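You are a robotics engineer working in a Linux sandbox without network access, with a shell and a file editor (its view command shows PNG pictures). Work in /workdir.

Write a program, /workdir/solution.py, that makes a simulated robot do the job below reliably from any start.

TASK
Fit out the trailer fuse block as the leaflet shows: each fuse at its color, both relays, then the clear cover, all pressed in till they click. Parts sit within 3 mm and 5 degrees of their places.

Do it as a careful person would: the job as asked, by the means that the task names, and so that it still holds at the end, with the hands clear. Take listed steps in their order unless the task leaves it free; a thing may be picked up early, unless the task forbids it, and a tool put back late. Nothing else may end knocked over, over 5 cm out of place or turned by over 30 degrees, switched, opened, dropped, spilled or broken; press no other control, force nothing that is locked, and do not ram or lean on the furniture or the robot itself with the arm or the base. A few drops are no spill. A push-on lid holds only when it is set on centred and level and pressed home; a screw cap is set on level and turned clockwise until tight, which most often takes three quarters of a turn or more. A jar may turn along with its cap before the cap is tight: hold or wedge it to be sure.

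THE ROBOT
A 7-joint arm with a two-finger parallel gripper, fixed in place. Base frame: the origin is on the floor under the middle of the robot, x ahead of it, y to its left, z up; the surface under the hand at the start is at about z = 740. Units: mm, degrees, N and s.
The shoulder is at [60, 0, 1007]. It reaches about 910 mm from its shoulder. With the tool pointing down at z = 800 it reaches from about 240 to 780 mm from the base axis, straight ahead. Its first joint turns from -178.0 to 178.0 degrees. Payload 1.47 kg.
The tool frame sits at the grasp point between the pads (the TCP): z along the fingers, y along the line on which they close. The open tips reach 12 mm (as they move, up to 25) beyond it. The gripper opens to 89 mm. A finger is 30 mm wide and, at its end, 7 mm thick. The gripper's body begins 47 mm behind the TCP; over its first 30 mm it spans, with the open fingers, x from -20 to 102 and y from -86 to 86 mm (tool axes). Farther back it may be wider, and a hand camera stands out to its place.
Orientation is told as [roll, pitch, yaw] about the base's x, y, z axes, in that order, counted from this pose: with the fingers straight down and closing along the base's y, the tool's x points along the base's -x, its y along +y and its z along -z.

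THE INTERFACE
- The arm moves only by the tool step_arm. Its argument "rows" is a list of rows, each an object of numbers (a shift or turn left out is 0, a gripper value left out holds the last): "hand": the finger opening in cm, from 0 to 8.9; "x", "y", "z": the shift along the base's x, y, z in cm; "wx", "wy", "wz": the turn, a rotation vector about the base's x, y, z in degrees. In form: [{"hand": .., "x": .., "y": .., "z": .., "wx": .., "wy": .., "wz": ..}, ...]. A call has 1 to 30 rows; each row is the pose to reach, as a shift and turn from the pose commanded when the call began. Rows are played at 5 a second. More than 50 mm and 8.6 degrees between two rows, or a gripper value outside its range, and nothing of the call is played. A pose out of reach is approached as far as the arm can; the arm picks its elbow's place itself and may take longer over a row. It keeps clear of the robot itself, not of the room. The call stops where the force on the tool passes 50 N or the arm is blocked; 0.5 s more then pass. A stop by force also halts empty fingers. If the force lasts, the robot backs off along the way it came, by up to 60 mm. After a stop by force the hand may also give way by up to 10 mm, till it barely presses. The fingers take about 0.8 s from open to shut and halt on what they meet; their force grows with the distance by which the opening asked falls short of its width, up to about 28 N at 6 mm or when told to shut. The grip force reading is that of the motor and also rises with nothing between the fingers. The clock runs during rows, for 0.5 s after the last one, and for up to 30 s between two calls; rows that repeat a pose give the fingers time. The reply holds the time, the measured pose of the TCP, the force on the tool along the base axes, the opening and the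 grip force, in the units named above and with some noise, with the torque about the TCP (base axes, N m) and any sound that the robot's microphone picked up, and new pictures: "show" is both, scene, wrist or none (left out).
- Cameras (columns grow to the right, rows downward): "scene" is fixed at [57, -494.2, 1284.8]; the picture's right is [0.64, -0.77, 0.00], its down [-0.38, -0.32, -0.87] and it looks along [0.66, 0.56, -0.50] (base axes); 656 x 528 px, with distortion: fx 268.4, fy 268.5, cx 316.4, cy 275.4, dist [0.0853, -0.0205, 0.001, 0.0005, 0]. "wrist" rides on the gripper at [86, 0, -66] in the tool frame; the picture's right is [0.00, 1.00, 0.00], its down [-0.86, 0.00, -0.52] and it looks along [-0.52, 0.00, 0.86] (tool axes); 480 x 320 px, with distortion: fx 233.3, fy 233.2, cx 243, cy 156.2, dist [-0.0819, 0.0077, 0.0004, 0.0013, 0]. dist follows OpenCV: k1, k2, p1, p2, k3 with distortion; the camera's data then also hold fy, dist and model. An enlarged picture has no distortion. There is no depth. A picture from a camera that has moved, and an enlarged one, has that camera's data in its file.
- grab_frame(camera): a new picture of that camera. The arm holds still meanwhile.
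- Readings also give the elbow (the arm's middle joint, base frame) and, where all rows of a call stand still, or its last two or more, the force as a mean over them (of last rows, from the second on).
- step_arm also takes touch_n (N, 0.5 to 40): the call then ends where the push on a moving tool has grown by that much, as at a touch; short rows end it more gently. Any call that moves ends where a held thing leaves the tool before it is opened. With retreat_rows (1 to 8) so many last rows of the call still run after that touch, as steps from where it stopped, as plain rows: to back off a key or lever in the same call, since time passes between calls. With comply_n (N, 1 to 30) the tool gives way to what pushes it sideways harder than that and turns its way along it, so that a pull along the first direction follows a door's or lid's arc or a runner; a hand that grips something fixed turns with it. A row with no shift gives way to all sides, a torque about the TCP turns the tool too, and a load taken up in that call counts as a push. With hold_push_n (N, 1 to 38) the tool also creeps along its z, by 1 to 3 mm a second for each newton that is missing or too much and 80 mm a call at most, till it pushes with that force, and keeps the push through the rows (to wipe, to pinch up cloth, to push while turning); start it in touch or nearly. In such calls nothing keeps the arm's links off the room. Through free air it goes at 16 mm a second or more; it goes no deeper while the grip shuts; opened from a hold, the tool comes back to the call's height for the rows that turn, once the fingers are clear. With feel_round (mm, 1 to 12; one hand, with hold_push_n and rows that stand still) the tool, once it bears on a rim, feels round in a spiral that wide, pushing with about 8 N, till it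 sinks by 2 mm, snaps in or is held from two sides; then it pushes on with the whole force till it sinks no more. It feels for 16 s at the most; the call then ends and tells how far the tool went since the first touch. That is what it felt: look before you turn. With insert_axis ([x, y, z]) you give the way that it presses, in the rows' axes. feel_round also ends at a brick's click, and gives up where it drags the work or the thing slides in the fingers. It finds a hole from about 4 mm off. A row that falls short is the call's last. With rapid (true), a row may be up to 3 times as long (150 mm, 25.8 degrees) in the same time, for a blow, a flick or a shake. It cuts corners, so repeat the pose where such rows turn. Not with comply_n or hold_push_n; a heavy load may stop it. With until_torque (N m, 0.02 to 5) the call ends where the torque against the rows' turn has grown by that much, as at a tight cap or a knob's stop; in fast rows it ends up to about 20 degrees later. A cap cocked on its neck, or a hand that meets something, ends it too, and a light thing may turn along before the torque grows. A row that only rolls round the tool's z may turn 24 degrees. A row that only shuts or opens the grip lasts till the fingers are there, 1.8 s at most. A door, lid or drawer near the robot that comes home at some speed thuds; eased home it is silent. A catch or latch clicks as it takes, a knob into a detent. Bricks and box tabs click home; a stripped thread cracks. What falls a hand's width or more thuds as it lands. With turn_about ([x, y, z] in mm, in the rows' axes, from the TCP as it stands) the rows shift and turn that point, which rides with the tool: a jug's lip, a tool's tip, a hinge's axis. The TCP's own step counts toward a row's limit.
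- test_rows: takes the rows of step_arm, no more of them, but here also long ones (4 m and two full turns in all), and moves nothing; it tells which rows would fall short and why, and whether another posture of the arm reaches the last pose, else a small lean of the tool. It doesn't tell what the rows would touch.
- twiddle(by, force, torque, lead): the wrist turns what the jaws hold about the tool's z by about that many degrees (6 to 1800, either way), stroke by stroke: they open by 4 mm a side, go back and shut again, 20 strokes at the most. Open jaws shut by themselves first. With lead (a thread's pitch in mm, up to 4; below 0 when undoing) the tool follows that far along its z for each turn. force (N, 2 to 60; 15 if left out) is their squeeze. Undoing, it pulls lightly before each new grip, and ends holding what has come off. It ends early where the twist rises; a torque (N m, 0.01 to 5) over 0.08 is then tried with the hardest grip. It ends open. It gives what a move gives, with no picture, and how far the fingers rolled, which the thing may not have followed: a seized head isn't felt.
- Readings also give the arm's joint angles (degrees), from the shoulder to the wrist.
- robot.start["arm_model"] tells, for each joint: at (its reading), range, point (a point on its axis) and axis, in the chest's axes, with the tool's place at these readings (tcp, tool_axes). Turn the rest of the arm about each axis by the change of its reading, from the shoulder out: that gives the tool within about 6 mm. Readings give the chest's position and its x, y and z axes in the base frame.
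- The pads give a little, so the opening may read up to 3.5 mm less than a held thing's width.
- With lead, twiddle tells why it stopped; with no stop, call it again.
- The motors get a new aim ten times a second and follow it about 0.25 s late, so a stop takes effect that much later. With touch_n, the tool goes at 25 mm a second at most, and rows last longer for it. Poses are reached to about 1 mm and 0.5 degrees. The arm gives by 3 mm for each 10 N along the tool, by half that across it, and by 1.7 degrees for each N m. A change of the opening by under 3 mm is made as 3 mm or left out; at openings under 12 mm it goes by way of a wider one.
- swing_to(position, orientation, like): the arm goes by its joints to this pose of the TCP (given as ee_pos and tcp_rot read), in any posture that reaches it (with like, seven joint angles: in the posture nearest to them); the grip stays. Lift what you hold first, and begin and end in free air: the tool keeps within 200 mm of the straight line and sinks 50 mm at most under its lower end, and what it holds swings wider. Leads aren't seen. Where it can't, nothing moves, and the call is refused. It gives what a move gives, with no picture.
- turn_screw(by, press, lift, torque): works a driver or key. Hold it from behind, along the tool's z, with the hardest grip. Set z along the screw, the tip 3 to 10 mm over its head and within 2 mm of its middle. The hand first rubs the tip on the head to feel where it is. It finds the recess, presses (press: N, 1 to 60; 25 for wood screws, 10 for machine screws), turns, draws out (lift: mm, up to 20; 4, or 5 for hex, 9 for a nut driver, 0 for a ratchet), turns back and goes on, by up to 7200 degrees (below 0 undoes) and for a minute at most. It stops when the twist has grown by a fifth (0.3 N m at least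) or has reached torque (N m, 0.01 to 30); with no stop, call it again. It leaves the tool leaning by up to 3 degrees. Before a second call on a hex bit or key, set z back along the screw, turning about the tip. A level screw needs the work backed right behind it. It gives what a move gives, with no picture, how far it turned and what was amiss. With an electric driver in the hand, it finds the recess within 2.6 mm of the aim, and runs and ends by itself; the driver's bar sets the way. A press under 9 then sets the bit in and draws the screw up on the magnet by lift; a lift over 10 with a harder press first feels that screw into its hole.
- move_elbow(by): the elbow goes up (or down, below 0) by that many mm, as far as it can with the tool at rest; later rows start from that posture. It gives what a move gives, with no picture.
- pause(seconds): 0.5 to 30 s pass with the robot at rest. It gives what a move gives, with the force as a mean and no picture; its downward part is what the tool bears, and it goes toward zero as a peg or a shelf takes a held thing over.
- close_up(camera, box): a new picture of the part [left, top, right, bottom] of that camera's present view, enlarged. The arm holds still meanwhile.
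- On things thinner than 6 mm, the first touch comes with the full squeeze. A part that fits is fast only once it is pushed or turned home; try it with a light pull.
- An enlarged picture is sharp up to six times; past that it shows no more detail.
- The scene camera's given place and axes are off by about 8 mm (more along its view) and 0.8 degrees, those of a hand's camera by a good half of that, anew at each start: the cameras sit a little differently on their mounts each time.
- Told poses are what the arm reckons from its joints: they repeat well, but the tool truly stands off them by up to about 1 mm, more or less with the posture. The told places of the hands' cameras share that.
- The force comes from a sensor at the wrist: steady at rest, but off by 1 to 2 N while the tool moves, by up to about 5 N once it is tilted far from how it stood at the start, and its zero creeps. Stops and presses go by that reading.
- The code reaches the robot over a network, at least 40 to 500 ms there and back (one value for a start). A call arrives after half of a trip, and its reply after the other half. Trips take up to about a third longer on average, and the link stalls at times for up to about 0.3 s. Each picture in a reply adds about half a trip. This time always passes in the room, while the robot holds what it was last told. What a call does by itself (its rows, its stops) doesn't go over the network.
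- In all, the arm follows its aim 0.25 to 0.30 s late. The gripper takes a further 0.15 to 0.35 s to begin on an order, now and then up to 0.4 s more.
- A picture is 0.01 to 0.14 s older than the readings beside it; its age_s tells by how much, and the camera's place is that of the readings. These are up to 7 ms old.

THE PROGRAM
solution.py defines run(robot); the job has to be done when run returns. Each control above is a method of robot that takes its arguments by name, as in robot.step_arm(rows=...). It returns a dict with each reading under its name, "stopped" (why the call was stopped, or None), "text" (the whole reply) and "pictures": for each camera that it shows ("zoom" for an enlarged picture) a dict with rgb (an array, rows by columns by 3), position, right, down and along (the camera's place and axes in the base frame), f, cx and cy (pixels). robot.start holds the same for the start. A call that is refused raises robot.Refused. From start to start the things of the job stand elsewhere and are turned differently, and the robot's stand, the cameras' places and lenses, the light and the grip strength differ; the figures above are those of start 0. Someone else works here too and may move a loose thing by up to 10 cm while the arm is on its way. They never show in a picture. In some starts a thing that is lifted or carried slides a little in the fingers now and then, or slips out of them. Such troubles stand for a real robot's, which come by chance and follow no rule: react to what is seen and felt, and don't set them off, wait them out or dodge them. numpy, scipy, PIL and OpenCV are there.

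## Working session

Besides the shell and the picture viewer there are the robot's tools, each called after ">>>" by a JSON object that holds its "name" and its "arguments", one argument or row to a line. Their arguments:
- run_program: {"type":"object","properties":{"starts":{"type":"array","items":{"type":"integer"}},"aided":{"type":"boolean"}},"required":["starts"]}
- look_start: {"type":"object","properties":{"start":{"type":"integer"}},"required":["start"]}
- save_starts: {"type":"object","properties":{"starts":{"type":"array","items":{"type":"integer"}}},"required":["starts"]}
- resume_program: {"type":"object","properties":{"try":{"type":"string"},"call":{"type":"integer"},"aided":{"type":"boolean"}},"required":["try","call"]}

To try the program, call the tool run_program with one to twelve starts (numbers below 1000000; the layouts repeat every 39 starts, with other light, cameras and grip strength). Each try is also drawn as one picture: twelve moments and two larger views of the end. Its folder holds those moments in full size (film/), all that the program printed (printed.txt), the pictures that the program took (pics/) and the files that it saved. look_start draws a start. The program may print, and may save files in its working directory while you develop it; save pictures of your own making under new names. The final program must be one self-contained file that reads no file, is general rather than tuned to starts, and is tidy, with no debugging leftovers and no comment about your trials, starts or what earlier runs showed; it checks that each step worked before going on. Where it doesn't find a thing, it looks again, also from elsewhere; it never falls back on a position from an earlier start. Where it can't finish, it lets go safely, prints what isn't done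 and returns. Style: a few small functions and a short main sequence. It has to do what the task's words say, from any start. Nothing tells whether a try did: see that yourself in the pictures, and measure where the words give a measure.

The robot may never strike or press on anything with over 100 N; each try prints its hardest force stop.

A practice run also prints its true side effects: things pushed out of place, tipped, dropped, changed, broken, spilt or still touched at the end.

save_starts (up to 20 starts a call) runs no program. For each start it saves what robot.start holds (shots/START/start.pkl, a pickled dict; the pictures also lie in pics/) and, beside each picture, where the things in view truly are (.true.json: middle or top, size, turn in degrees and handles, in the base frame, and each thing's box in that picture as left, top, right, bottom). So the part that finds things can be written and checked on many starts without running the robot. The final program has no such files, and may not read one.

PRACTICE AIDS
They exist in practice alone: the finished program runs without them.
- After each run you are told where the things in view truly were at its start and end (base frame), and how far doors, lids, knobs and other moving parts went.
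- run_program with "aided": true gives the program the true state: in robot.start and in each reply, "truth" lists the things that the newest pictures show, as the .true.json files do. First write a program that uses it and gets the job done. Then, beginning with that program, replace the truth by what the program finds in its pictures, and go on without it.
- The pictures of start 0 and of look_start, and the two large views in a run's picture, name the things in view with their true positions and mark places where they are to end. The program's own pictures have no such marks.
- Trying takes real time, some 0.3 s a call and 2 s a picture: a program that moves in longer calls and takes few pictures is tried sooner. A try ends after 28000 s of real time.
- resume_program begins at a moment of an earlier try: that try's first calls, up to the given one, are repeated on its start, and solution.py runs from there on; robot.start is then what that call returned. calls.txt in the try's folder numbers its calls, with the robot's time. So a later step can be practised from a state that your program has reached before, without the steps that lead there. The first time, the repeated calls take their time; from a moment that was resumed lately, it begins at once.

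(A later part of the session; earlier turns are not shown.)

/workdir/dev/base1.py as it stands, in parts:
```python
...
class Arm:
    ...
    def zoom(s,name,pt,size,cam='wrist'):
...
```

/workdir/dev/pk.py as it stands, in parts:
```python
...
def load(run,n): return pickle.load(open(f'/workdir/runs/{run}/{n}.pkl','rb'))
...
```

>>> {"name": "run_program", "arguments": {
  "starts": [224,225,226,227,228,229,230,231,232,233,234,235]
}}

```text
start 224: the program ran to its end; ended at 1189 s after 570 calls; force stops 1, the hardest at 50 N; side effects: none; picture: runs/063_start224/film.png
truly, at the start (base frame, mm): red fuse middle [346.0, 37.0, 744.0], turned 20.0 degrees; yellow fuse middle [530.0, -2.0, 744.0], turned -165.0 degrees; green fuse middle [636.0, -34.0, 765.0], turned -79.0 degrees; orange fuse middle [339.0, -133.0, 744.0], turned 127.0 degrees; blue fuse middle [444.0, -132.0, 744.0], turned -144.0 degrees; relay middle [538.0, -492.0, 752.0], turned 143.0 degrees; relay middle [418.0, -466.0, 752.0], turned 19.0 degrees; fuse block cover middle [681.0, -465.0, 765.0], turned -90.0 degrees; purple fuse middle [630.0, 0.0, 765.0], turned -79.0 degrees; fuse holder middle [633.0, -17.0, 750.0], turned -79.0 degrees
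truly, at the end (base frame, mm): red fuse middle [531.0, -270.0, 785.0], turned -90.0 degrees; yellow fuse middle [530.0, -246.0, 785.0], turned -90.0 degrees; green fuse middle [531.0, -198.0, 786.0], turned -90.0 degrees; orange fuse middle [530.0, -294.0, 785.0], turned -90.0 degrees; blue fuse middle [530.0, -222.0, 785.0], turned -90.0 degrees; relay middle [531.0, -332.0, 789.0], turned -90.0 degrees; relay middle [530.0, -375.0, 789.0], turned 90.0 degrees; fuse block cover middle [530.0, -290.0, 790.0], turned -90.0 degrees; leaflet middle [858.0, -293.0, 873.0], turned -80.0 degrees; relay holder middle [520.0, -573.0, 750.0], turned -84.0 degrees; purple fuse middle [630.0, 0.0, 765.0], turned -79.0 degrees; fuse holder middle [633.0, -17.0, 750.0], turned -79.0 degrees
orange fuse: the held thing left the tool; the commanded pose is now the measured one
orange fuse: stopped in row 11: the held thing left the tool; the commanded pose is now the measured one
The fuse block is fitted out.

start 225: the program ran to its end; ended at 1197 s after 603 calls; force stops 2, the hardest at 50 N; side effects: none; picture: runs/063_start225/film.png
truly, at the start (base frame, mm): red fuse middle [353.0, 69.0, 744.0], turned 110.0 degrees; yellow fuse middle [427.0, -18.0, 744.0], turned 145.0 degrees; green fuse middle [431.0, -132.0, 744.0], turned 113.0 degrees; orange fuse middle [587.0, -149.0, 750.0], turned 89.0 degrees; blue fuse middle [418.0, -195.0, 744.0], turned 139.0 degrees; relay middle [501.0, -441.0, 756.0], turned -91.0 degrees; relay middle [417.0, -547.0, 752.0], turned -164.0 degrees; fuse block cover middle [630.0, -522.0, 765.0], turned 72.0 degrees; purple fuse middle [540.0, 18.0, 765.0], turned -90.0 degrees; fuse holder middle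 [540.0, 0.0, 750.0], turned -90.0 degrees
truly, at the end (base frame, mm): red fuse middle [530.0, -270.0, 785.0], turned -90.0 degrees; yellow fuse middle [530.0, -246.0, 786.0], turned -90.0 degrees; green fuse middle [530.0, -198.0, 786.0], turned 90.0 degrees; orange fuse middle [530.0, -294.0, 785.0], turned -90.0 degrees; blue fuse middle [531.0, -222.0, 785.0], turned -90.0 degrees; relay middle [530.0, -332.0, 789.0], turned 90.0 degrees; relay middle [530.0, -375.0, 789.0], turned 90.0 degrees; fuse block cover middle [530.0, -290.0, 790.0], turned 90.0 degrees; relay holder middle [505.0, -530.0, 750.0], turned -90.0 degrees; leaflet middle [837.0, -273.0, 873.0], turned -94.0 degrees; fuse holder middle [540.0, 0.0, 750.0], turned -90.0 degrees; purple fuse middle [540.0, 18.0, 765.0], turned -90.0 degrees
The fuse block is fitted out.

start 226: the program ran to its end; ended at 833 s after 495 calls; force stops 1, the hardest at 59 N; side effects: none; picture: runs/063_start226/film.png
truly, at the start (base frame, mm): red fuse middle [639.0, 329.0, 744.0], turned 102.0 degrees; yellow fuse middle [469.0, 365.0, 744.0], turned -171.0 degrees; green fuse middle [645.0, 162.0, 744.0], turned -103.0 degrees; orange fuse middle [540.0, 248.0, 765.0], turned -90.0 degrees; blue fuse middle [350.0, 93.0, 744.0], turned -119.0 degrees; relay middle [365.0, -196.0, 768.0], turned -71.0 degrees; relay middle [551.0, -367.0, 752.0], turned -39.0 degrees; fuse block cover middle [653.0, -283.0, 765.0], turned 74.0 degrees; purple fuse middle [540.0, 318.0, 765.0], turned -90.0 degrees; fuse holder middle [540.0, 300.0, 750.0], turned -90.0 degrees
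truly, at the end (base frame, mm): red fuse middle [531.0, 30.0, 786.0], turned -90.0 degrees; yellow fuse middle [530.0, 54.0, 786.0], turned -90.0 degrees; green fuse middle [531.0, 102.0, 786.0], turned -90.0 degrees; orange fuse middle [530.0, 6.0, 785.0], turned -90.0 degrees; blue fuse middle [531.0, 78.0, 786.0], turned -90.0 degrees; relay middle [530.0, -75.0, 789.0], turned -90.0 degrees; relay middle [530.0, -32.0, 789.0], turned -90.0 degrees; fuse block cover middle [530.0, 10.0, 790.0], turned 90.0 degrees; leaflet middle [808.0, 94.0, 873.0], turned -96.0 degrees; relay holder middle [373.0, -221.0, 750.0], turned -71.0 degrees; fuse holder middle [540.0, 300.0, 750.0], turned -90.0 degrees; purple fuse middle [540.0, 317.0, 765.0], turned -90.0 degrees
The fuse block is fitted out.

start 227: the program ran to its end; ended at 892 s after 537 calls; force stops 4, the hardest at 54 N; side effects: none; picture: runs/063_start227/film.png
truly, at the start (base frame, mm): red fuse middle [825.0, 207.0, 744.0], turned -52.0 degrees; yellow fuse middle [552.0, 155.0, 744.0], turned 92.0 degrees; green fuse middle [739.0, 6.0, 744.0], turned 73.0 degrees; orange fuse middle [504.0, -31.0, 744.0], turned -177.0 degrees; blue fuse middle [463.0, -88.0, 744.0], turned 118.0 degrees; relay middle [473.0, -357.0, 752.0], turned 13.0 degrees; relay middle [514.0, -479.0, 752.0], turned -121.0 degrees; fuse block cover middle [727.0, -482.0, 765.0], turned 76.0 degrees
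truly, at the end (base frame, mm): red fuse middle [630.0, -170.0, 785.0], turned -90.0 degrees; yellow fuse middle [630.0, -146.0, 785.0], turned -90.0 degrees; green fuse middle [630.0, -98.0, 785.0], turned 90.0 degrees; orange fuse middle [630.0, -194.0, 786.0], turned -90.0 degrees; blue fuse middle [630.0, -122.0, 786.0], turned -90.0 degrees; relay middle [630.0, -275.0, 789.0], turned 90.0 degrees; relay middle [630.0, -232.0, 789.0], turned -90.0 degrees; fuse block cover middle [630.0, -190.0, 790.0], turned -90.0 degrees; relay holder middle [605.0, -430.0, 750.0], turned -90.0 degrees; leaflet middle [935.0, -106.0, 873.0], turned -80.0 degrees; fuse holder middle [640.0, 100.0, 750.0], turned -90.0 degrees; purple fuse middle [640.0, 118.0, 765.0], turned -90.0 degrees
orange fuse: the fingers stand 0 mm apart
The fuse block is fitted out.

start 228: the program ran to its end; ended at 1094 s after 542 calls; force stops 4, the hardest at 51 N; side effects: none; picture: runs/063_start228/film.png
truly, at the start (base frame, mm): red fuse middle [486.0, 452.0, 744.0], turned 18.0 degrees; yellow fuse middle [526.0, 544.0, 744.0], turned 170.0 degrees; green fuse middle [604.0, 415.0, 744.0], turned 124.0 degrees; orange fuse middle [493.0, 236.0, 744.0], turned -74.0 degrees; blue fuse middle [599.0, 333.0, 744.0], turned -28.0 degrees; relay middle [517.0, -39.0, 752.0], turned -65.0 degrees; relay middle [643.0, -198.0, 752.0], turned 86.0 degrees; fuse block cover middle [825.0, -62.0, 765.0], turned -107.0 degrees; relay holder middle [655.0, -80.0, 750.0], turned -90.0 degrees
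truly, at the end (base frame, mm): red fuse middle [680.0, 180.0, 786.0], turned -90.0 degrees; yellow fuse middle [680.0, 204.0, 786.0], turned -90.0 degrees; green fuse middle [680.0, 252.0, 786.0], turned -90.0 degrees; orange fuse middle [680.0, 156.0, 786.0], turned -90.0 degrees; blue fuse middle [680.0, 228.0, 785.0], turned -90.0 degrees; relay middle [680.0, 75.0, 789.0], turned -90.0 degrees; relay middle [680.0, 118.0, 789.0], turned -90.0 degrees; fuse block cover middle [680.0, 160.0, 790.0], turned -90.0 degrees; leaflet middle [877.0, 300.0, 873.0], turned -82.0 degrees; relay holder middle [655.0, -80.0, 750.0], turned -90.0 degrees; fuse holder middle [690.0, 450.0, 750.0], turned -90.0 degrees; purple fuse middle [690.0, 468.0, 765.0], turned -90.0 degrees
yellow fuse: the held thing left the tool; the commanded pose is now the measured one
The fuse block is fitted out.

start 229: the program ran to its end; ended at 1128 s after 643 calls; force stops 2, the hardest at 52 N; side effects: none; picture: runs/063_start229/film.png
truly, at the start (base frame, mm): red fuse middle [674.0, 363.0, 744.0], turned 37.0 degrees; yellow fuse middle [650.0, 430.0, 744.0], turned 170.0 degrees; green fuse middle [386.0, 145.0, 744.0], turned -155.0 degrees; orange fuse middle [343.0, 269.0, 744.0], turned -26.0 degrees; blue fuse middle [456.0, 206.0, 744.0], turned 174.0 degrees; relay middle [335.0, -177.0, 752.0], turned 167.0 degrees; relay middle [451.0, -135.0, 752.0], turned 24.0 degrees; fuse block cover middle [665.0, -356.0, 765.0], turned -70.0 degrees; relay holder middle [505.0, -230.0, 750.0], turned -90.0 degrees
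truly, at the end (base frame, mm): red fuse middle [530.0, 30.0, 786.0], turned -90.0 degrees; yellow fuse middle [530.0, 54.0, 786.0], turned -90.0 degrees; green fuse middle [530.0, 102.0, 785.0], turned 90.0 degrees; orange fuse middle [530.0, 6.0, 786.0], turned -90.0 degrees; blue fuse middle [530.0, 78.0, 786.0], turned -90.0 degrees; relay middle [531.0, -75.0, 789.0], turned -90.0 degrees; relay middle [530.0, -32.0, 789.0], turned -90.0 degrees; fuse block cover middle [530.0, 10.0, 790.0], turned -90.0 degrees; relay holder middle [505.0, -230.0, 750.0], turned -90.0 degrees; leaflet middle [844.0, 61.0, 873.0], turned -69.0 degrees; fuse holder middle [540.0, 300.0, 750.0], turned -90.0 degrees; purple fuse middle [540.0, 318.0, 765.0], turned -90.0 degrees
red fuse: the held thing left the tool; the commanded pose is now the measured one
red fuse: the held thing left the tool; the commanded pose is now the measured one
The fuse block is fitted out.

start 230: the program ran to its end; ended at 1406 s after 796 calls; force stops 4, the hardest at 53 N; side effects: none; picture: runs/063_start230/film.png
truly, at the start (base frame, mm): red fuse middle [411.0, 201.0, 744.0], turned -38.0 degrees; yellow fuse middle [494.0, 243.0, 744.0], turned 63.0 degrees; green fuse middle [524.0, 86.0, 744.0], turned -67.0 degrees; orange fuse middle [473.0, 21.0, 744.0], turned 155.0 degrees; blue fuse middle [440.0, 10.0, 744.0], turned -106.0 degrees; relay middle [446.0, -293.0, 752.0], turned -150.0 degrees; relay middle [383.0, -327.0, 752.0], turned -31.0 degrees; fuse block cover middle [644.0, -406.0, 765.0], turned -91.0 degrees; purple fuse middle [590.0, 168.0, 765.0], turned -90.0 degrees; fuse holder middle [590.0, 150.0, 750.0], turned -90.0 degrees
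truly, at the end (base frame, mm): red fuse middle [580.0, -120.0, 786.0], turned -90.0 degrees; yellow fuse middle [580.0, -96.0, 785.0], turned -90.0 degrees; green fuse middle [580.0, -48.0, 785.0], turned 90.0 degrees; orange fuse middle [580.0, -144.0, 786.0], turned -90.0 degrees; blue fuse middle [580.0, -72.0, 785.0], turned -90.0 degrees; relay middle [580.0, -182.0, 789.0], turned -90.0 degrees; relay middle [580.0, -225.0, 789.0], turned -90.0 degrees; fuse block cover middle [580.0, -140.0, 790.0], turned -90.0 degrees; leaflet middle [837.0, -138.0, 873.0], turned -93.0 degrees; relay holder middle [555.0, -380.0, 750.0], turned -90.0 degrees; fuse holder middle [590.0, 150.0, 750.0], turned -90.0 degrees; purple fuse middle [590.0, 168.0, 765.0], turned -90.0 degrees
green fuse: the fingers stand 0 mm apart
green fuse: the held thing left the tool; the commanded pose is now the measured one
green fuse: the held thing left the tool; the commanded pose is now the measured one
blue fuse: the held thing left the tool; the commanded pose is now the measured one
The fuse block is fitted out.

start 231: the program ran to its end; ended at 881 s after 518 calls; force stops 0; side effects: none; picture: runs/063_start231/film.png
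truly, at the start (base frame, mm): red fuse middle [655.0, 251.0, 765.0], turned -96.0 degrees; yellow fuse middle [389.0, 78.0, 744.0], turned -3.0 degrees; green fuse middle [393.0, 9.0, 744.0], turned 56.0 degrees; orange fuse middle [517.0, 62.0, 744.0], turned 85.0 degrees; blue fuse middle [636.0, 77.0, 765.0], turned -96.0 degrees; relay middle [468.0, -308.0, 752.0], turned -99.0 degrees; relay middle [461.0, -375.0, 752.0], turned -38.0 degrees; fuse block cover middle [570.0, -557.0, 765.0], turned -160.0 degrees; relay holder middle [555.0, -380.0, 750.0], turned -90.0 degrees; leaflet middle [829.0, -34.0, 873.0], turned -95.0 degrees
truly, at the end (base frame, mm): red fuse middle [580.0, -120.0, 786.0], turned -90.0 degrees; yellow fuse middle [580.0, -96.0, 786.0], turned -90.0 degrees; green fuse middle [580.0, -48.0, 786.0], turned 90.0 degrees; orange fuse middle [580.0, -144.0, 785.0], turned -90.0 degrees; blue fuse middle [581.0, -72.0, 785.0], turned -90.0 degrees; relay middle [580.0, -182.0, 789.0], turned -90.0 degrees; relay middle [581.0, -225.0, 789.0], turned -90.0 degrees; fuse block cover middle [580.0, -140.0, 790.0], turned -90.0 degrees; leaflet middle [829.0, -34.0, 873.0], turned -95.0 degrees; relay holder middle [555.0, -380.0, 750.0], turned -90.0 degrees; fuse holder middle [645.0, 162.0, 750.0], turned -96.0 degrees; purple fuse middle [647.0, 180.0, 765.0], turned -96.0 degrees
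orange fuse: it is no longer where it was
The fuse block is fitted out.

start 232: the program ran to its end; ended at 927 s after 560 calls; force stops 1, the hardest at 57 N; side effects: none; picture: runs/063_start232/film.png
truly, at the start (base frame, mm): red fuse middle [564.0, 208.0, 744.0], turned -17.0 degrees; yellow fuse middle [819.0, 194.0, 744.0], turned -47.0 degrees; green fuse middle [712.0, 163.0, 744.0], turned 124.0 degrees; orange fuse middle [537.0, 10.0, 744.0], turned -92.0 degrees; blue fuse middle [636.0, -32.0, 744.0], turned -115.0 degrees; relay middle [512.0, -293.0, 752.0], turned -156.0 degrees; relay middle [511.0, -464.0, 752.0], turned -32.0 degrees; fuse block cover middle [736.0, -473.0, 765.0], turned -79.0 degrees; purple fuse middle [640.0, 118.0, 765.0], turned -90.0 degrees; fuse holder middle [640.0, 100.0, 750.0], turned -90.0 degrees
truly, at the end (base frame, mm): red fuse middle [631.0, -170.0, 785.0], turned -90.0 degrees; yellow fuse middle [630.0, -146.0, 786.0], turned -90.0 degrees; green fuse middle [630.0, -98.0, 785.0], turned 90.0 degrees; orange fuse middle [630.0, -194.0, 786.0], turned -90.0 degrees; blue fuse middle [630.0, -122.0, 786.0], turned -90.0 degrees; relay middle [631.0, -232.0, 789.0], turned -90.0 degrees; relay middle [630.0, -275.0, 789.0], turned -90.0 degrees; fuse block cover middle [630.0, -190.0, 790.0], turned -90.0 degrees; relay holder middle [605.0, -430.0, 750.0], turned -90.0 degrees; leaflet middle [950.0, -175.0, 873.0], turned -80.0 degrees; fuse holder middle [642.0, 106.0, 750.0], turned -88.0 degrees; purple fuse middle [641.0, 124.0, 765.0], turned -88.0 degrees
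The fuse block is fitted out.

start 233: the program ran to its end; ended at 1015 s after 582 calls; force stops 4, the hardest at 50 N; side effects: none; picture: runs/063_start233/film.png
truly, at the start (base frame, mm): red fuse middle [457.0, 348.0, 744.0], turned 115.0 degrees; yellow fuse middle [561.0, 300.0, 744.0], turned 127.0 degrees; green fuse middle [434.0, 135.0, 744.0], turned 54.0 degrees; orange fuse middle [625.0, 132.0, 744.0], turned -118.0 degrees; blue fuse middle [404.0, 53.0, 744.0], turned -44.0 degrees; relay middle [588.0, -383.0, 752.0], turned 80.0 degrees; relay middle [393.0, -446.0, 752.0], turned 81.0 degrees; fuse block cover middle [666.0, -530.0, 765.0], turned 34.0 degrees; purple fuse middle [540.0, 168.0, 765.0], turned -90.0 degrees; fuse holder middle [540.0, 150.0, 750.0], turned -90.0 degrees; leaflet middle [774.0, -23.0, 873.0], turned -93.0 degrees; relay holder middle [505.0, -380.0, 750.0], turned -90.0 degrees
truly, at the end (base frame, mm): red fuse middle [530.0, -120.0, 786.0], turned -90.0 degrees; yellow fuse middle [531.0, -96.0, 785.0], turned -90.0 degrees; green fuse middle [530.0, -48.0, 786.0], turned -90.0 degrees; orange fuse middle [530.0, -144.0, 786.0], turned -90.0 degrees; blue fuse middle [530.0, -72.0, 786.0], turned -90.0 degrees; relay middle [530.0, -182.0, 789.0], turned -90.0 degrees; relay middle [530.0, -225.0, 789.0], turned -90.0 degrees; fuse block cover middle [530.0, -140.0, 790.0], turned -90.0 degrees; leaflet middle [774.0, -23.0, 873.0], turned -93.0 degrees; relay holder middle [505.0, -380.0, 750.0], turned -90.0 degrees; fuse holder middle [540.0, 150.0, 750.0], turned -90.0 degrees; purple fuse middle [540.0, 168.0, 765.0], turned -90.0 degrees
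The fuse block is fitted out.

start 234: the program ran to its end; ended at 938 s after 556 calls; force stops 0; side effects: none; picture: runs/063_start234/film.png
truly, at the start (base frame, mm): red fuse middle [463.0, 339.0, 744.0], turned -7.0 degrees; yellow fuse middle [382.0, 258.0, 744.0], turned -37.0 degrees; green fuse middle [460.0, 54.0, 744.0], turned 67.0 degrees; orange fuse middle [612.0, 118.0, 744.0], turned 119.0 degrees; blue fuse middle [310.0, 20.0, 744.0], turned 44.0 degrees; relay middle [342.0, -186.0, 752.0], turned -71.0 degrees; relay middle [404.0, -367.0, 752.0], turned -171.0 degrees; fuse block cover middle [650.0, -482.0, 765.0], turned 73.0 degrees; relay holder middle [505.0, -380.0, 750.0], turned -90.0 degrees
truly, at the end (base frame, mm): red fuse middle [531.0, -120.0, 786.0], turned -90.0 degrees; yellow fuse middle [531.0, -96.0, 786.0], turned -90.0 degrees; green fuse middle [530.0, -48.0, 785.0], turned 90.0 degrees; orange fuse middle [530.0, -144.0, 786.0], turned -90.0 degrees; blue fuse middle [531.0, -72.0, 786.0], turned -90.0 degrees; relay middle [531.0, -225.0, 789.0], turned 90.0 degrees; relay middle [530.0, -182.0, 789.0], turned -90.0 degrees; fuse block cover middle [530.0, -140.0, 790.0], turned 90.0 degrees; relay holder middle [505.0, -380.0, 750.0], turned -90.0 degrees; leaflet middle [824.0, -47.0, 873.0], turned -106.0 degrees; fuse holder middle [555.0, 156.0, 750.0], turned -81.0 degrees; purple fuse middle [552.0, 173.0, 765.0], turned -81.0 degrees
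relay 2: the held thing left the tool; the commanded pose is now the measured one
relay 2: stopped in row 7: the held thing left the tool; the commanded pose is now the measured one
The fuse block is fitted out.

start 235: the program ran to its end; ended at 1226 s after 687 calls; force stops 4, the hardest at 50 N; side effects: none; picture: runs/063_start235/film.png
truly, at the start (base frame, mm): red fuse middle [602.0, 180.0, 744.0], turned 12.0 degrees; yellow fuse middle [703.0, 27.0, 744.0], turned -166.0 degrees; green fuse middle [705.0, -49.0, 744.0], turned 40.0 degrees; orange fuse middle [456.0, -117.0, 744.0], turned 122.0 degrees; blue fuse middle [591.0, -86.0, 749.0], turned 143.0 degrees; relay middle [371.0, -381.0, 752.0], turned -63.0 degrees; relay middle [433.0, -426.0, 752.0], turned -101.0 degrees; fuse block cover middle [664.0, -518.0, 765.0], turned -90.0 degrees; purple fuse middle [590.0, 68.0, 765.0], turned -90.0 degrees; fuse holder middle [590.0, 50.0, 750.0], turned -90.0 degrees
truly, at the end (base frame, mm): red fuse middle [580.0, -220.0, 786.0], turned -90.0 degrees; yellow fuse middle [580.0, -196.0, 786.0], turned -90.0 degrees; green fuse middle [581.0, -148.0, 786.0], turned -90.0 degrees; orange fuse middle [580.0, -244.0, 786.0], turned -90.0 degrees; blue fuse middle [580.0, -172.0, 786.0], turned -90.0 degrees; relay middle [580.0, -325.0, 789.0], turned 90.0 degrees; relay middle [580.0, -282.0, 789.0], turned -90.0 degrees; fuse block cover middle [580.0, -240.0, 790.0], turned -90.0 degrees; relay holder middle [555.0, -480.0, 750.0], turned -90.0 degrees; leaflet middle [891.0, -113.0, 873.0], turned -89.0 degrees; fuse holder middle [590.0, 51.0, 750.0], turned -90.0 degrees; purple fuse middle [590.0,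 69.0, 765.0], turned -90.0 degrees
yellow fuse: stopped in row 11: the held thing left the tool; the commanded pose is now the measured one
yellow fuse: the fingers stand 0 mm apart
The fuse block is fitted out.
```

```bash
cd /workdir; python - <<'EOF'
import cv2,glob,numpy as np
fs=sorted(glob.glob('/workdir/runs/063_start224/film/*'))
print([f.split('/')[-1] for f in fs])
a,b=cv2.imread(fs[0]),cv2.imread(fs[11])
cv2.imwrite('/workdir/dev/o.png',np.hstack([a,b]))
EOF
```

```text
['00_0s.png', '01_39s.png', '02_74s.png', '03_143s.png', '04_203s.png', '05_282s.png', '06_393s.png', '07_545s.png', '08_711s.png', '09_875s.png', '10_1026s.png', '11_1189s.png']
```

View /workdir/dev/o.png

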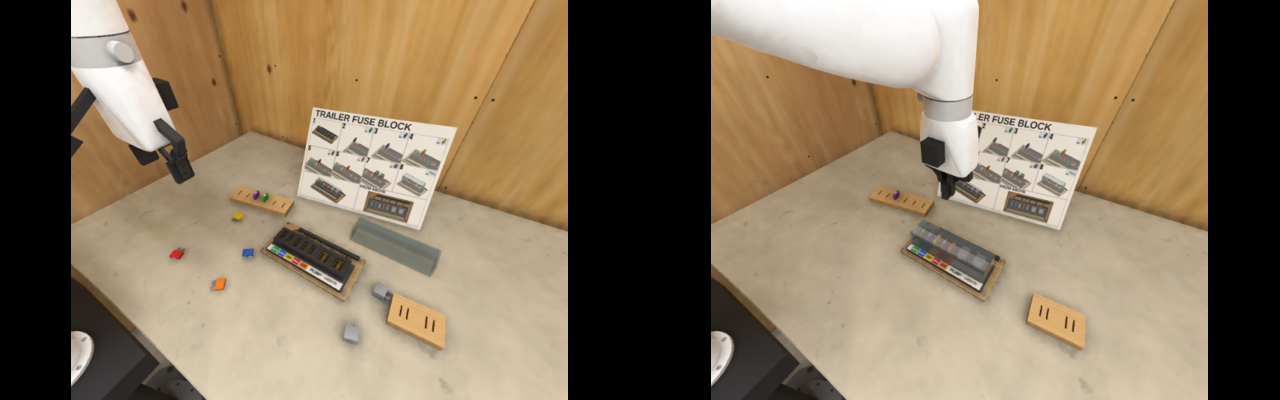

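>>> {"name": "run_program", "arguments": {
  "starts": [236,237,238,239,240,241,242,243,244,245,246,247]
}}

```text
start 236: the program ran to its end; ended at 1544 s after 915 calls; force stops 1, the hardest at 50 N; side effects: none; picture: runs/064_start236/film.png
truly, at the start (base frame, mm): red fuse middle [516.0, 121.0, 744.0], turned 171.0 degrees; yellow fuse middle [360.0, 137.0, 744.0], turned -125.0 degrees; green fuse middle [659.0, 102.0, 744.0], turned -101.0 degrees; orange fuse middle [434.0, 72.0, 744.0], turned 90.0 degrees; blue fuse middle [517.0, 21.0, 744.0], turned 94.0 degrees; relay middle [544.0, -310.0, 752.0], turned 166.0 degrees; relay middle [514.0, -407.0, 752.0], turned 86.0 degrees; fuse block cover middle [651.0, -361.0, 765.0], turned -101.0 degrees; relay holder middle [453.0, -393.0, 750.0], turned -90.0 degrees
truly, at the end (base frame, mm): red fuse middle [531.0, -120.0, 785.0], turned 90.0 degrees; yellow fuse middle [530.0, -96.0, 786.0], turned -90.0 degrees; green fuse middle [530.0, -48.0, 785.0], turned -90.0 degrees; orange fuse middle [530.0, -144.0, 785.0], turned -90.0 degrees; blue fuse middle [530.0, -72.0, 785.0], turned -90.0 degrees; relay middle [530.0, -182.0, 789.0], turned -90.0 degrees; relay middle [529.0, -225.0, 790.0], turned -90.0 degrees; fuse block cover middle [530.0, -140.0, 790.0], turned -90.0 degrees; leaflet middle [836.0, -173.0, 873.0], turned -87.0 degrees; relay holder middle [453.0, -393.0, 750.0], turned -90.0 degrees; fuse holder middle [643.0, 174.0, 750.0], turned -126.0 degrees; purple fuse middle [653.0, 188.0, 765.0], turned -126.0 degrees
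red fuse: the held thing left the tool; the commanded pose is now the measured one
red fuse: stopped in row 9: the held thing left the tool; the commanded pose is now the measured one
cover: the held thing left the tool; the commanded pose is now the measured one
cover: the held thing left the tool; the commanded pose is now the measured one
cover: stopped in row 11: the held thing left the tool; the commanded pose is now the measured one
cover: the fingers stand 63 mm apart
The fuse block is fitted out.

start 237: the program ran to its end; ended at 1289 s after 587 calls; force stops 4, the hardest at 50 N; side effects: none; picture: runs/064_start237/film.png
truly, at the start (base frame, mm): red fuse middle [500.0, 321.0, 744.0], turned 176.0 degrees; yellow fuse middle [716.0, 263.0, 744.0], turned -79.0 degrees; green fuse middle [425.0, 64.0, 744.0], turned 134.0 degrees; orange fuse middle [514.0, 88.0, 744.0], turned 130.0 degrees; blue fuse middle [645.0, 114.0, 765.0], turned 85.0 degrees; relay middle [435.0, -220.0, 752.0], turned 130.0 degrees; relay middle [387.0, -365.0, 752.0], turned -26.0 degrees; fuse block cover middle [655.0, -448.0, 765.0], turned -83.0 degrees; relay holder middle [555.0, -380.0, 750.0], turned -90.0 degrees
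truly, at the end (base frame, mm): red fuse middle [581.0, -120.0, 786.0], turned -90.0 degrees; yellow fuse middle [581.0, -96.0, 786.0], turned -90.0 degrees; green fuse middle [580.0, -48.0, 786.0], turned 90.0 degrees; orange fuse middle [581.0, -144.0, 786.0], turned -90.0 degrees; blue fuse middle [580.0, -72.0, 786.0], turned 90.0 degrees; relay middle [581.0, -225.0, 789.0], turned -90.0 degrees; relay middle [581.0, -182.0, 789.0], turned -90.0 degrees; fuse block cover middle [580.0, -140.0, 790.0], turned -90.0 degrees; leaflet middle [838.0, -23.0, 873.0], turned -108.0 degrees; relay holder middle [555.0, -380.0, 750.0], turned -90.0 degrees; fuse holder middle [605.0, 130.0, 750.0], turned -97.0 degrees; purple fuse middle [607.0, 147.0, 765.0], turned -97.0 degrees
red fuse: the held thing left the tool; the commanded pose is now the measured one
The fuse block is fitted out.

start 238: the program ran to its end; ended at 1074 s after 687 calls; force stops 1, the hardest at 50 N; side effects: none; picture: runs/064_start238/film.png
truly, at the start (base frame, mm): red fuse middle [629.0, 199.0, 744.0], turned -3.0 degrees; yellow fuse middle [345.0, 61.0, 744.0], turned 91.0 degrees; green fuse middle [351.0, -85.0, 744.0], turned -11.0 degrees; orange fuse middle [379.0, -5.0, 744.0], turned -157.0 degrees; blue fuse middle [644.0, -80.0, 744.0], turned -155.0 degrees; relay middle [367.0, -344.0, 752.0], turned 96.0 degrees; relay middle [505.0, -506.0, 768.0], turned -90.0 degrees; fuse block cover middle [617.0, -580.0, 765.0], turned -102.0 degrees; purple fuse middle [540.0, 68.0, 765.0], turned -90.0 degrees; fuse holder middle [540.0, 50.0, 750.0], turned -90.0 degrees
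truly, at the end (base frame, mm): red fuse middle [531.0, -220.0, 786.0], turned -90.0 degrees; yellow fuse middle [531.0, -196.0, 786.0], turned -90.0 degrees; green fuse middle [530.0, -148.0, 786.0], turned -90.0 degrees; orange fuse middle [531.0, -244.0, 785.0], turned -90.0 degrees; blue fuse middle [531.0, -172.0, 786.0], turned -90.0 degrees; relay middle [215.0, -404.0, 752.0], turned -172.0 degrees; relay middle [530.0, -282.0, 789.0], turned -90.0 degrees; fuse block cover middle [617.0, -580.0, 765.0], turned -102.0 degrees; relay holder middle [505.0, -479.0, 750.0], turned -90.0 degrees
blue fuse: the fingers stand 0 mm apart
blue fuse: stopped in row 10: the held thing left the tool; the commanded pose is now the measured one
relay 2: the held thing left the tool; the commanded pose is now the measured one
Not done: relay 2, cover

start 239: the program ran to its end; ended at 1151 s after 681 calls; force stops 3, the hardest at 50 N; side effects: none; picture: runs/064_start239/film.png
truly, at the start (base frame, mm): red fuse middle [421.0, 288.0, 744.0], turned 155.0 degrees; yellow fuse middle [769.0, 306.0, 744.0], turned -97.0 degrees; green fuse middle [520.0, 197.0, 744.0], turned 77.0 degrees; orange fuse middle [537.0, 118.0, 744.0], turned -11.0 degrees; blue fuse middle [646.0, 152.0, 744.0], turned 180.0 degrees; relay middle [647.0, -221.0, 752.0], turned -176.0 degrees; relay middle [541.0, -375.0, 752.0], turned -10.0 degrees; fuse block cover middle [788.0, -347.0, 765.0], turned 67.0 degrees
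truly, at the end (base frame, mm): red fuse middle [580.0, -20.0, 786.0], turned -90.0 degrees; yellow fuse middle [580.0, 4.0, 786.0], turned -90.0 degrees; green fuse middle [580.0, 52.0, 785.0], turned 90.0 degrees; orange fuse middle [580.0, -44.0, 785.0], turned -90.0 degrees; blue fuse middle [580.0, 28.0, 786.0], turned -90.0 degrees; relay middle [580.0, -82.0, 789.0], turned -90.0 degrees; relay middle [580.0, -125.0, 789.0], turned 90.0 degrees; fuse block cover middle [580.0, -40.0, 790.0], turned -90.0 degrees; leaflet middle [786.0, 18.0, 873.0], turned -90.0 degrees; relay holder middle [555.0, -280.0, 750.0], turned -90.0 degrees; fuse holder middle [590.0, 250.0, 750.0], turned -90.0 degrees; purple fuse middle [590.0, 268.0, 765.0], turned -90.0 degrees
relay 2: stopped in row 11: the held thing left the tool; the commanded pose is now the measured one
The fuse block is fitted out.

start 240: the program ran to its end; ended at 1037 s after 574 calls; force stops 2, the hardest at 56 N; side effects: none; picture: runs/064_start240/film.png
truly, at the start (base frame, mm): red fuse middle [270.0, 449.0, 744.0], turned 75.0 degrees; yellow fuse middle [184.0, 593.0, 744.0], turned -6.0 degrees; green fuse middle [301.0, 392.0, 744.0], turned -40.0 degrees; orange fuse middle [362.0, 330.0, 744.0], turned -115.0 degrees; blue fuse middle [372.0, 518.0, 744.0], turned -20.0 degrees; relay middle [568.0, 243.0, 752.0], turned -124.0 degrees; relay middle [533.0, 127.0, 752.0], turned 179.0 degrees; fuse block cover middle [865.0, 200.0, 765.0], turned -52.0 degrees; purple fuse middle [369.0, 606.0, 765.0], turned -45.0 degrees; fuse holder middle [382.0, 594.0, 750.0], turned -45.0 degrees
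truly, at the end (base frame, mm): red fuse middle [566.0, 396.0, 785.0], turned -45.0 degrees; yellow fuse middle [549.0, 413.0, 785.0], turned -45.0 degrees; green fuse middle [515.0, 447.0, 785.0], turned 135.0 degrees; orange fuse middle [583.0, 379.0, 786.0], turned -45.0 degrees; blue fuse middle [532.0, 430.0, 785.0], turned -45.0 degrees; relay middle [640.0, 322.0, 789.0], turned 135.0 degrees; relay middle [610.0, 352.0, 789.0], turned 135.0 degrees; fuse block cover middle [580.0, 382.0, 790.0], turned 135.0 degrees; relay holder middle [732.0, 194.0, 750.0], turned -45.0 degrees; leaflet middle [824.0, 576.0, 873.0], turned -59.0 degrees; fuse holder middle [382.0, 594.0, 750.0], turned -45.0 degrees; purple fuse middle [369.0, 606.0, 765.0], turned -45.0 degrees
The fuse block is fitted out.

start 241: the program ran to its end; ended at 1012 s after 615 calls; force stops 2, the hardest at 50 N; side effects: none; picture: runs/064_start241/film.png
truly, at the start (base frame, mm): red fuse middle [755.0, 193.0, 744.0], turned 89.0 degrees; yellow fuse middle [655.0, 68.0, 744.0], turned -179.0 degrees; green fuse middle [540.0, 83.0, 765.0], turned -90.0 degrees; orange fuse middle [303.0, 21.0, 744.0], turned -74.0 degrees; blue fuse middle [476.0, -5.0, 744.0], turned -138.0 degrees; relay middle [623.0, -421.0, 752.0], turned -113.0 degrees; relay middle [449.0, -549.0, 752.0], turned 120.0 degrees; fuse block cover middle [691.0, -544.0, 765.0], turned 3.0 degrees; purple fuse middle [540.0, 118.0, 765.0], turned -90.0 degrees; fuse holder middle [540.0, 100.0, 750.0], turned -90.0 degrees
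truly, at the end (base frame, mm): red fuse middle [530.0, -170.0, 785.0], turned -90.0 degrees; yellow fuse middle [530.0, -146.0, 786.0], turned -90.0 degrees; green fuse middle [530.0, -98.0, 785.0], turned -90.0 degrees; orange fuse middle [530.0, -194.0, 786.0], turned -90.0 degrees; blue fuse middle [530.0, -122.0, 785.0], turned -90.0 degrees; relay middle [530.0, -232.0, 789.0], turned -90.0 degrees; relay middle [530.0, -275.0, 789.0], turned -90.0 degrees; fuse block cover middle [530.0, -190.0, 790.0], turned 90.0 degrees; relay holder middle [505.0, -430.0, 750.0], turned -90.0 degrees; leaflet middle [835.0, -89.0, 873.0], turned -87.0 degrees; fuse holder middle [540.0, 100.0, 750.0], turned -90.0 degrees; purple fuse middle [540.0, 118.0, 765.0], turned -90.0 degrees
red fuse: the fingers stand 0 mm apart
relay 1: the held thing left the tool; the commanded pose is now the measured one
relay 2: the held thing left the tool; the commanded pose is now the measured one
The fuse block is fitted out.

start 242: the program ran to its end; ended at 1083 s after 646 calls; force stops 1, the hardest at 50 N; side effects: none; picture: runs/064_start242/film.png
truly, at the start (base frame, mm): red fuse middle [357.0, 89.0, 744.0], turned -78.0 degrees; yellow fuse middle [481.0, 113.0, 744.0], turned 43.0 degrees; green fuse middle [537.0, 52.0, 744.0], turned 78.0 degrees; orange fuse middle [542.0, -47.0, 750.0], turned 98.0 degrees; blue fuse middle [358.0, -45.0, 744.0], turned 152.0 degrees; relay middle [375.0, -349.0, 752.0], turned -35.0 degrees; relay middle [346.0, -416.0, 752.0], turned 34.0 degrees; fuse block cover middle [621.0, -509.0, 765.0], turned -79.0 degrees; purple fuse middle [575.0, 134.0, 765.0], turned -78.0 degrees; fuse holder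 middle [579.0, 117.0, 750.0], turned -78.0 degrees
truly, at the end (base frame, mm): red fuse middle [530.0, -170.0, 785.0], turned -90.0 degrees; yellow fuse middle [530.0, -146.0, 785.0], turned -90.0 degrees; green fuse middle [530.0, -98.0, 786.0], turned -90.0 degrees; orange fuse middle [530.0, -194.0, 786.0], turned -90.0 degrees; blue fuse middle [530.0, -122.0, 786.0], turned -90.0 degrees; relay middle [530.0, -232.0, 789.0], turned -90.0 degrees; relay middle [530.0, -275.0, 789.0], turned 90.0 degrees; fuse block cover middle [530.0, -190.0, 790.0], turned -90.0 degrees; leaflet middle [791.0, -310.0, 873.0], turned -91.0 degrees; relay holder middle [505.0, -430.0, 750.0], turned -90.0 degrees; fuse holder middle [579.0, 117.0, 750.0], turned -78.0 degrees; purple fuse middle [575.0, 134.0, 765.0], turned -78.0 degrees
The fuse block is fitted out.

start 243: the program ran to its end; ended at 1035 s after 633 calls; force stops 3, the hardest at 50 N; side effects: none; picture: runs/064_start243/film.png
truly, at the start (base frame, mm): red fuse middle [541.0, 435.0, 744.0], turned -137.0 degrees; yellow fuse middle [607.0, 273.0, 744.0], turned -19.0 degrees; green fuse middle [467.0, 279.0, 744.0], turned -9.0 degrees; orange fuse middle [665.0, 205.0, 744.0], turned 72.0 degrees; blue fuse middle [661.0, 131.0, 744.0], turned 155.0 degrees; relay middle [678.0, -243.0, 752.0], turned -129.0 degrees; relay middle [552.0, -412.0, 752.0], turned -134.0 degrees; fuse block cover middle [739.0, -394.0, 765.0], turned -129.0 degrees; purple fuse middle [525.0, 254.0, 765.0], turned -118.0 degrees; fuse holder middle [517.0, 238.0, 750.0], turned -118.0 degrees
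truly, at the end (base frame, mm): red fuse middle [580.0, -20.0, 786.0], turned -90.0 degrees; yellow fuse middle [580.0, 4.0, 786.0], turned -90.0 degrees; green fuse middle [580.0, 52.0, 786.0], turned -90.0 degrees; orange fuse middle [580.0, -44.0, 785.0], turned -90.0 degrees; blue fuse middle [580.0, 28.0, 785.0], turned -90.0 degrees; relay middle [580.0, -82.0, 789.0], turned -90.0 degrees; relay middle [580.0, -125.0, 789.0], turned -90.0 degrees; fuse block cover middle [580.0, -40.0, 790.0], turned 90.0 degrees; relay holder middle [555.0, -280.0, 750.0], turned -90.0 degrees; leaflet middle [902.0, -20.0, 873.0], turned -106.0 degrees; purple fuse middle [525.0, 254.0, 765.0], turned -118.0 degrees; fuse holder middle [517.0, 238.0, 750.0], turned -118.0 degrees
red fuse: the held thing left the tool; the commanded pose is now the measured one
cover: stopped in row 11: the held thing left the tool; the commanded pose is now the measured one
The fuse block is fitted out.

start 244: the program ran to its end; ended at 877 s after 530 calls; force stops 2, the hardest at 55 N; side effects: none; picture: runs/064_start244/film.png
truly, at the start (base frame, mm): red fuse middle [429.0, 317.0, 744.0], turned 29.0 degrees; yellow fuse middle [514.0, 426.0, 744.0], turned -2.0 degrees; green fuse middle [440.0, 164.0, 744.0], turned 68.0 degrees; orange fuse middle [499.0, 186.0, 744.0], turned 165.0 degrees; blue fuse middle [662.0, 152.0, 744.0], turned 143.0 degrees; relay middle [628.0, -188.0, 757.0], turned -95.0 degrees; relay middle [597.0, -398.0, 752.0], turned 37.0 degrees; fuse block cover middle [687.0, -344.0, 765.0], turned -89.0 degrees; relay holder middle [555.0, -280.0, 750.0], turned -90.0 degrees
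truly, at the end (base frame, mm): red fuse middle [580.0, -20.0, 785.0], turned -90.0 degrees; yellow fuse middle [580.0, 4.0, 786.0], turned -90.0 degrees; green fuse middle [580.0, 52.0, 785.0], turned 90.0 degrees; orange fuse middle [580.0, -44.0, 786.0], turned -90.0 degrees; blue fuse middle [580.0, 28.0, 785.0], turned -90.0 degrees; relay middle [580.0, -82.0, 789.0], turned -90.0 degrees; relay middle [580.0, -125.0, 789.0], turned 90.0 degrees; fuse block cover middle [580.0, -40.0, 790.0], turned -90.0 degrees; relay holder middle [555.0, -280.0, 750.0], turned -90.0 degrees; leaflet middle [882.0, 39.0, 873.0], turned -71.0 degrees; fuse holder middle [590.0, 250.0, 750.0], turned -90.0 degrees; purple fuse middle [590.0, 268.0, 765.0], turned -90.0 degrees
cover: the fingers met something beside it
The fuse block is fitted out.

start 245: the program ran to its end; ended at 962 s after 567 calls; force stops 1, the hardest at 50 N; side effects: none; picture: runs/064_start245/film.png
truly, at the start (base frame, mm): red fuse middle [432.0, 162.0, 744.0], turned 27.0 degrees; yellow fuse middle [454.0, 252.0, 744.0], turned 69.0 degrees; green fuse middle [364.0, -22.0, 744.0], turned -157.0 degrees; orange fuse middle [570.0, -5.0, 765.0], turned -99.0 degrees; blue fuse middle [479.0, -44.0, 744.0], turned 19.0 degrees; relay middle [496.0, -410.0, 752.0], turned 178.0 degrees; relay middle [376.0, -455.0, 752.0], turned 125.0 degrees; fuse block cover middle [688.0, -519.0, 765.0], turned -95.0 degrees; relay holder middle [400.0, -379.0, 750.0], turned -69.0 degrees
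truly, at the end (base frame, mm): red fuse middle [530.0, -220.0, 786.0], turned -90.0 degrees; yellow fuse middle [530.0, -196.0, 786.0], turned -90.0 degrees; green fuse middle [530.0, -148.0, 785.0], turned -90.0 degrees; orange fuse middle [531.0, -244.0, 786.0], turned -90.0 degrees; blue fuse middle [530.0, -172.0, 785.0], turned -90.0 degrees; relay middle [530.0, -282.0, 789.0], turned 90.0 degrees; relay middle [530.0, -325.0, 789.0], turned 90.0 degrees; fuse block cover middle [530.0, -240.0, 790.0], turned -90.0 degrees; relay holder middle [400.0, -379.0, 750.0], turned -69.0 degrees; leaflet middle [832.0, -119.0, 873.0], turned -104.0 degrees; fuse holder middle [578.0, 47.0, 750.0], turned -99.0 degrees; purple fuse middle [581.0, 64.0, 765.0], turned -99.0 degrees
The fuse block is fitted out.

start 246: the program ran to its end; ended at 1058 s after 608 calls; force stops 1, the hardest at 50 N; side effects: none; picture: runs/064_start246/film.png
truly, at the start (base frame, mm): red fuse middle [406.0, 142.0, 744.0], turned 38.0 degrees; yellow fuse middle [470.0, 238.0, 744.0], turned 33.0 degrees; green fuse middle [433.0, 48.0, 744.0], turned 150.0 degrees; orange fuse middle [518.0, 184.0, 744.0], turned -87.0 degrees; blue fuse middle [494.0, 111.0, 744.0], turned -78.0 degrees; relay middle [408.0, -215.0, 752.0], turned -78.0 degrees; relay middle [394.0, -347.0, 752.0], turned 128.0 degrees; fuse block cover middle [644.0, -353.0, 765.0], turned -90.0 degrees; purple fuse middle [590.0, 218.0, 765.0], turned -90.0 degrees; fuse holder middle [590.0, 200.0, 750.0], turned -90.0 degrees
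truly, at the end (base frame, mm): red fuse middle [580.0, -70.0, 785.0], turned -90.0 degrees; yellow fuse middle [580.0, -46.0, 785.0], turned -90.0 degrees; green fuse middle [580.0, 2.0, 785.0], turned -90.0 degrees; orange fuse middle [580.0, -94.0, 786.0], turned -90.0 degrees; blue fuse middle [581.0, -22.0, 786.0], turned -90.0 degrees; relay middle [580.0, -132.0, 789.0], turned -90.0 degrees; relay middle [581.0, -175.0, 789.0], turned -90.0 degrees; fuse block cover middle [580.0, -90.0, 790.0], turned -90.0 degrees; leaflet middle [847.0, -116.0, 873.0], turned -73.0 degrees; relay holder middle [555.0, -330.0, 750.0], turned -90.0 degrees; fuse holder middle [590.0, 200.0, 750.0], turned -90.0 degrees; purple fuse middle [590.0, 218.0, 765.0], turned -90.0 degrees
yellow fuse: the fingers stand 0 mm apart
The fuse block is fitted out.

start 247: the program ran to its end; ended at 1018 s after 590 calls; force stops 0; side effects: none; picture: runs/064_start247/film.png
truly, at the start (base frame, mm): red fuse middle [385.0, 121.0, 744.0], turned -101.0 degrees; yellow fuse middle [527.0, 369.0, 744.0], turned -112.0 degrees; green fuse middle [466.0, 112.0, 744.0], turned 87.0 degrees; orange fuse middle [676.0, 120.0, 744.0], turned 124.0 degrees; blue fuse middle [653.0, 19.0, 744.0], turned -97.0 degrees; relay middle [661.0, -128.0, 752.0], turned 155.0 degrees; relay middle [426.0, -279.0, 752.0], turned -16.0 degrees; fuse block cover middle [676.0, -398.0, 765.0], turned -6.0 degrees; relay holder middle [505.0, -330.0, 750.0], turned -90.0 degrees
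truly, at the end (base frame, mm): red fuse middle [531.0, -70.0, 786.0], turned -90.0 degrees; yellow fuse middle [531.0, -46.0, 786.0], turned -90.0 degrees; green fuse middle [531.0, 2.0, 786.0], turned -90.0 degrees; orange fuse middle [531.0, -94.0, 786.0], turned -90.0 degrees; blue fuse middle [531.0, -22.0, 786.0], turned -90.0 degrees; relay middle [531.0, -132.0, 789.0], turned -90.0 degrees; relay middle [531.0, -175.0, 789.0], turned -90.0 degrees; fuse block cover middle [530.0, -90.0, 790.0], turned 90.0 degrees; relay holder middle [505.0, -330.0, 750.0], turned -90.0 degrees; leaflet middle [850.0, -37.0, 873.0], turned -91.0 degrees; fuse holder middle [540.0, 200.0, 750.0], turned -90.0 degrees; purple fuse middle [540.0, 218.0, 765.0], turned -90.0 degrees
The fuse block is fitted out.
```

```bash
cd /workdir; python - <<'EOF'
import sys,glob,cv2,json,numpy as np
fs=sorted(glob.glob('/workdir/runs/064_start238/pics/*zoom.png'))
print(len(fs))
ims=[]
for f in fs[-36:]:
    j=json.load(open(f[:-4]+'.json')); im=cv2.imread(f)
    p=np.array([215,-404,752])-j['position']; z=p@j['along']; u=j['cx']+j['f']*(p@j['right'])/z; v=j['cy']+j['f']*(p@j['down'])/z
    if z>0 and abs(u)<5000 and abs(v)<5000: cv2.circle(im,(int(u),int(v)),int(j['f']*35/z),(0,0,255),3)
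    im=cv2.resize(im,(240,160),interpolation=cv2.INTER_AREA); cv2.putText(im,f.split('/')[-1][:3],(2,16),0,0.55,(0,255,255),2); ims.append(im)
cv2.imwrite('/workdir/dev/o.png',np.vstack([np.hstack(ims[i:i+6]) for i in range(0,36,6)]))
EOF
```

```text
104
```

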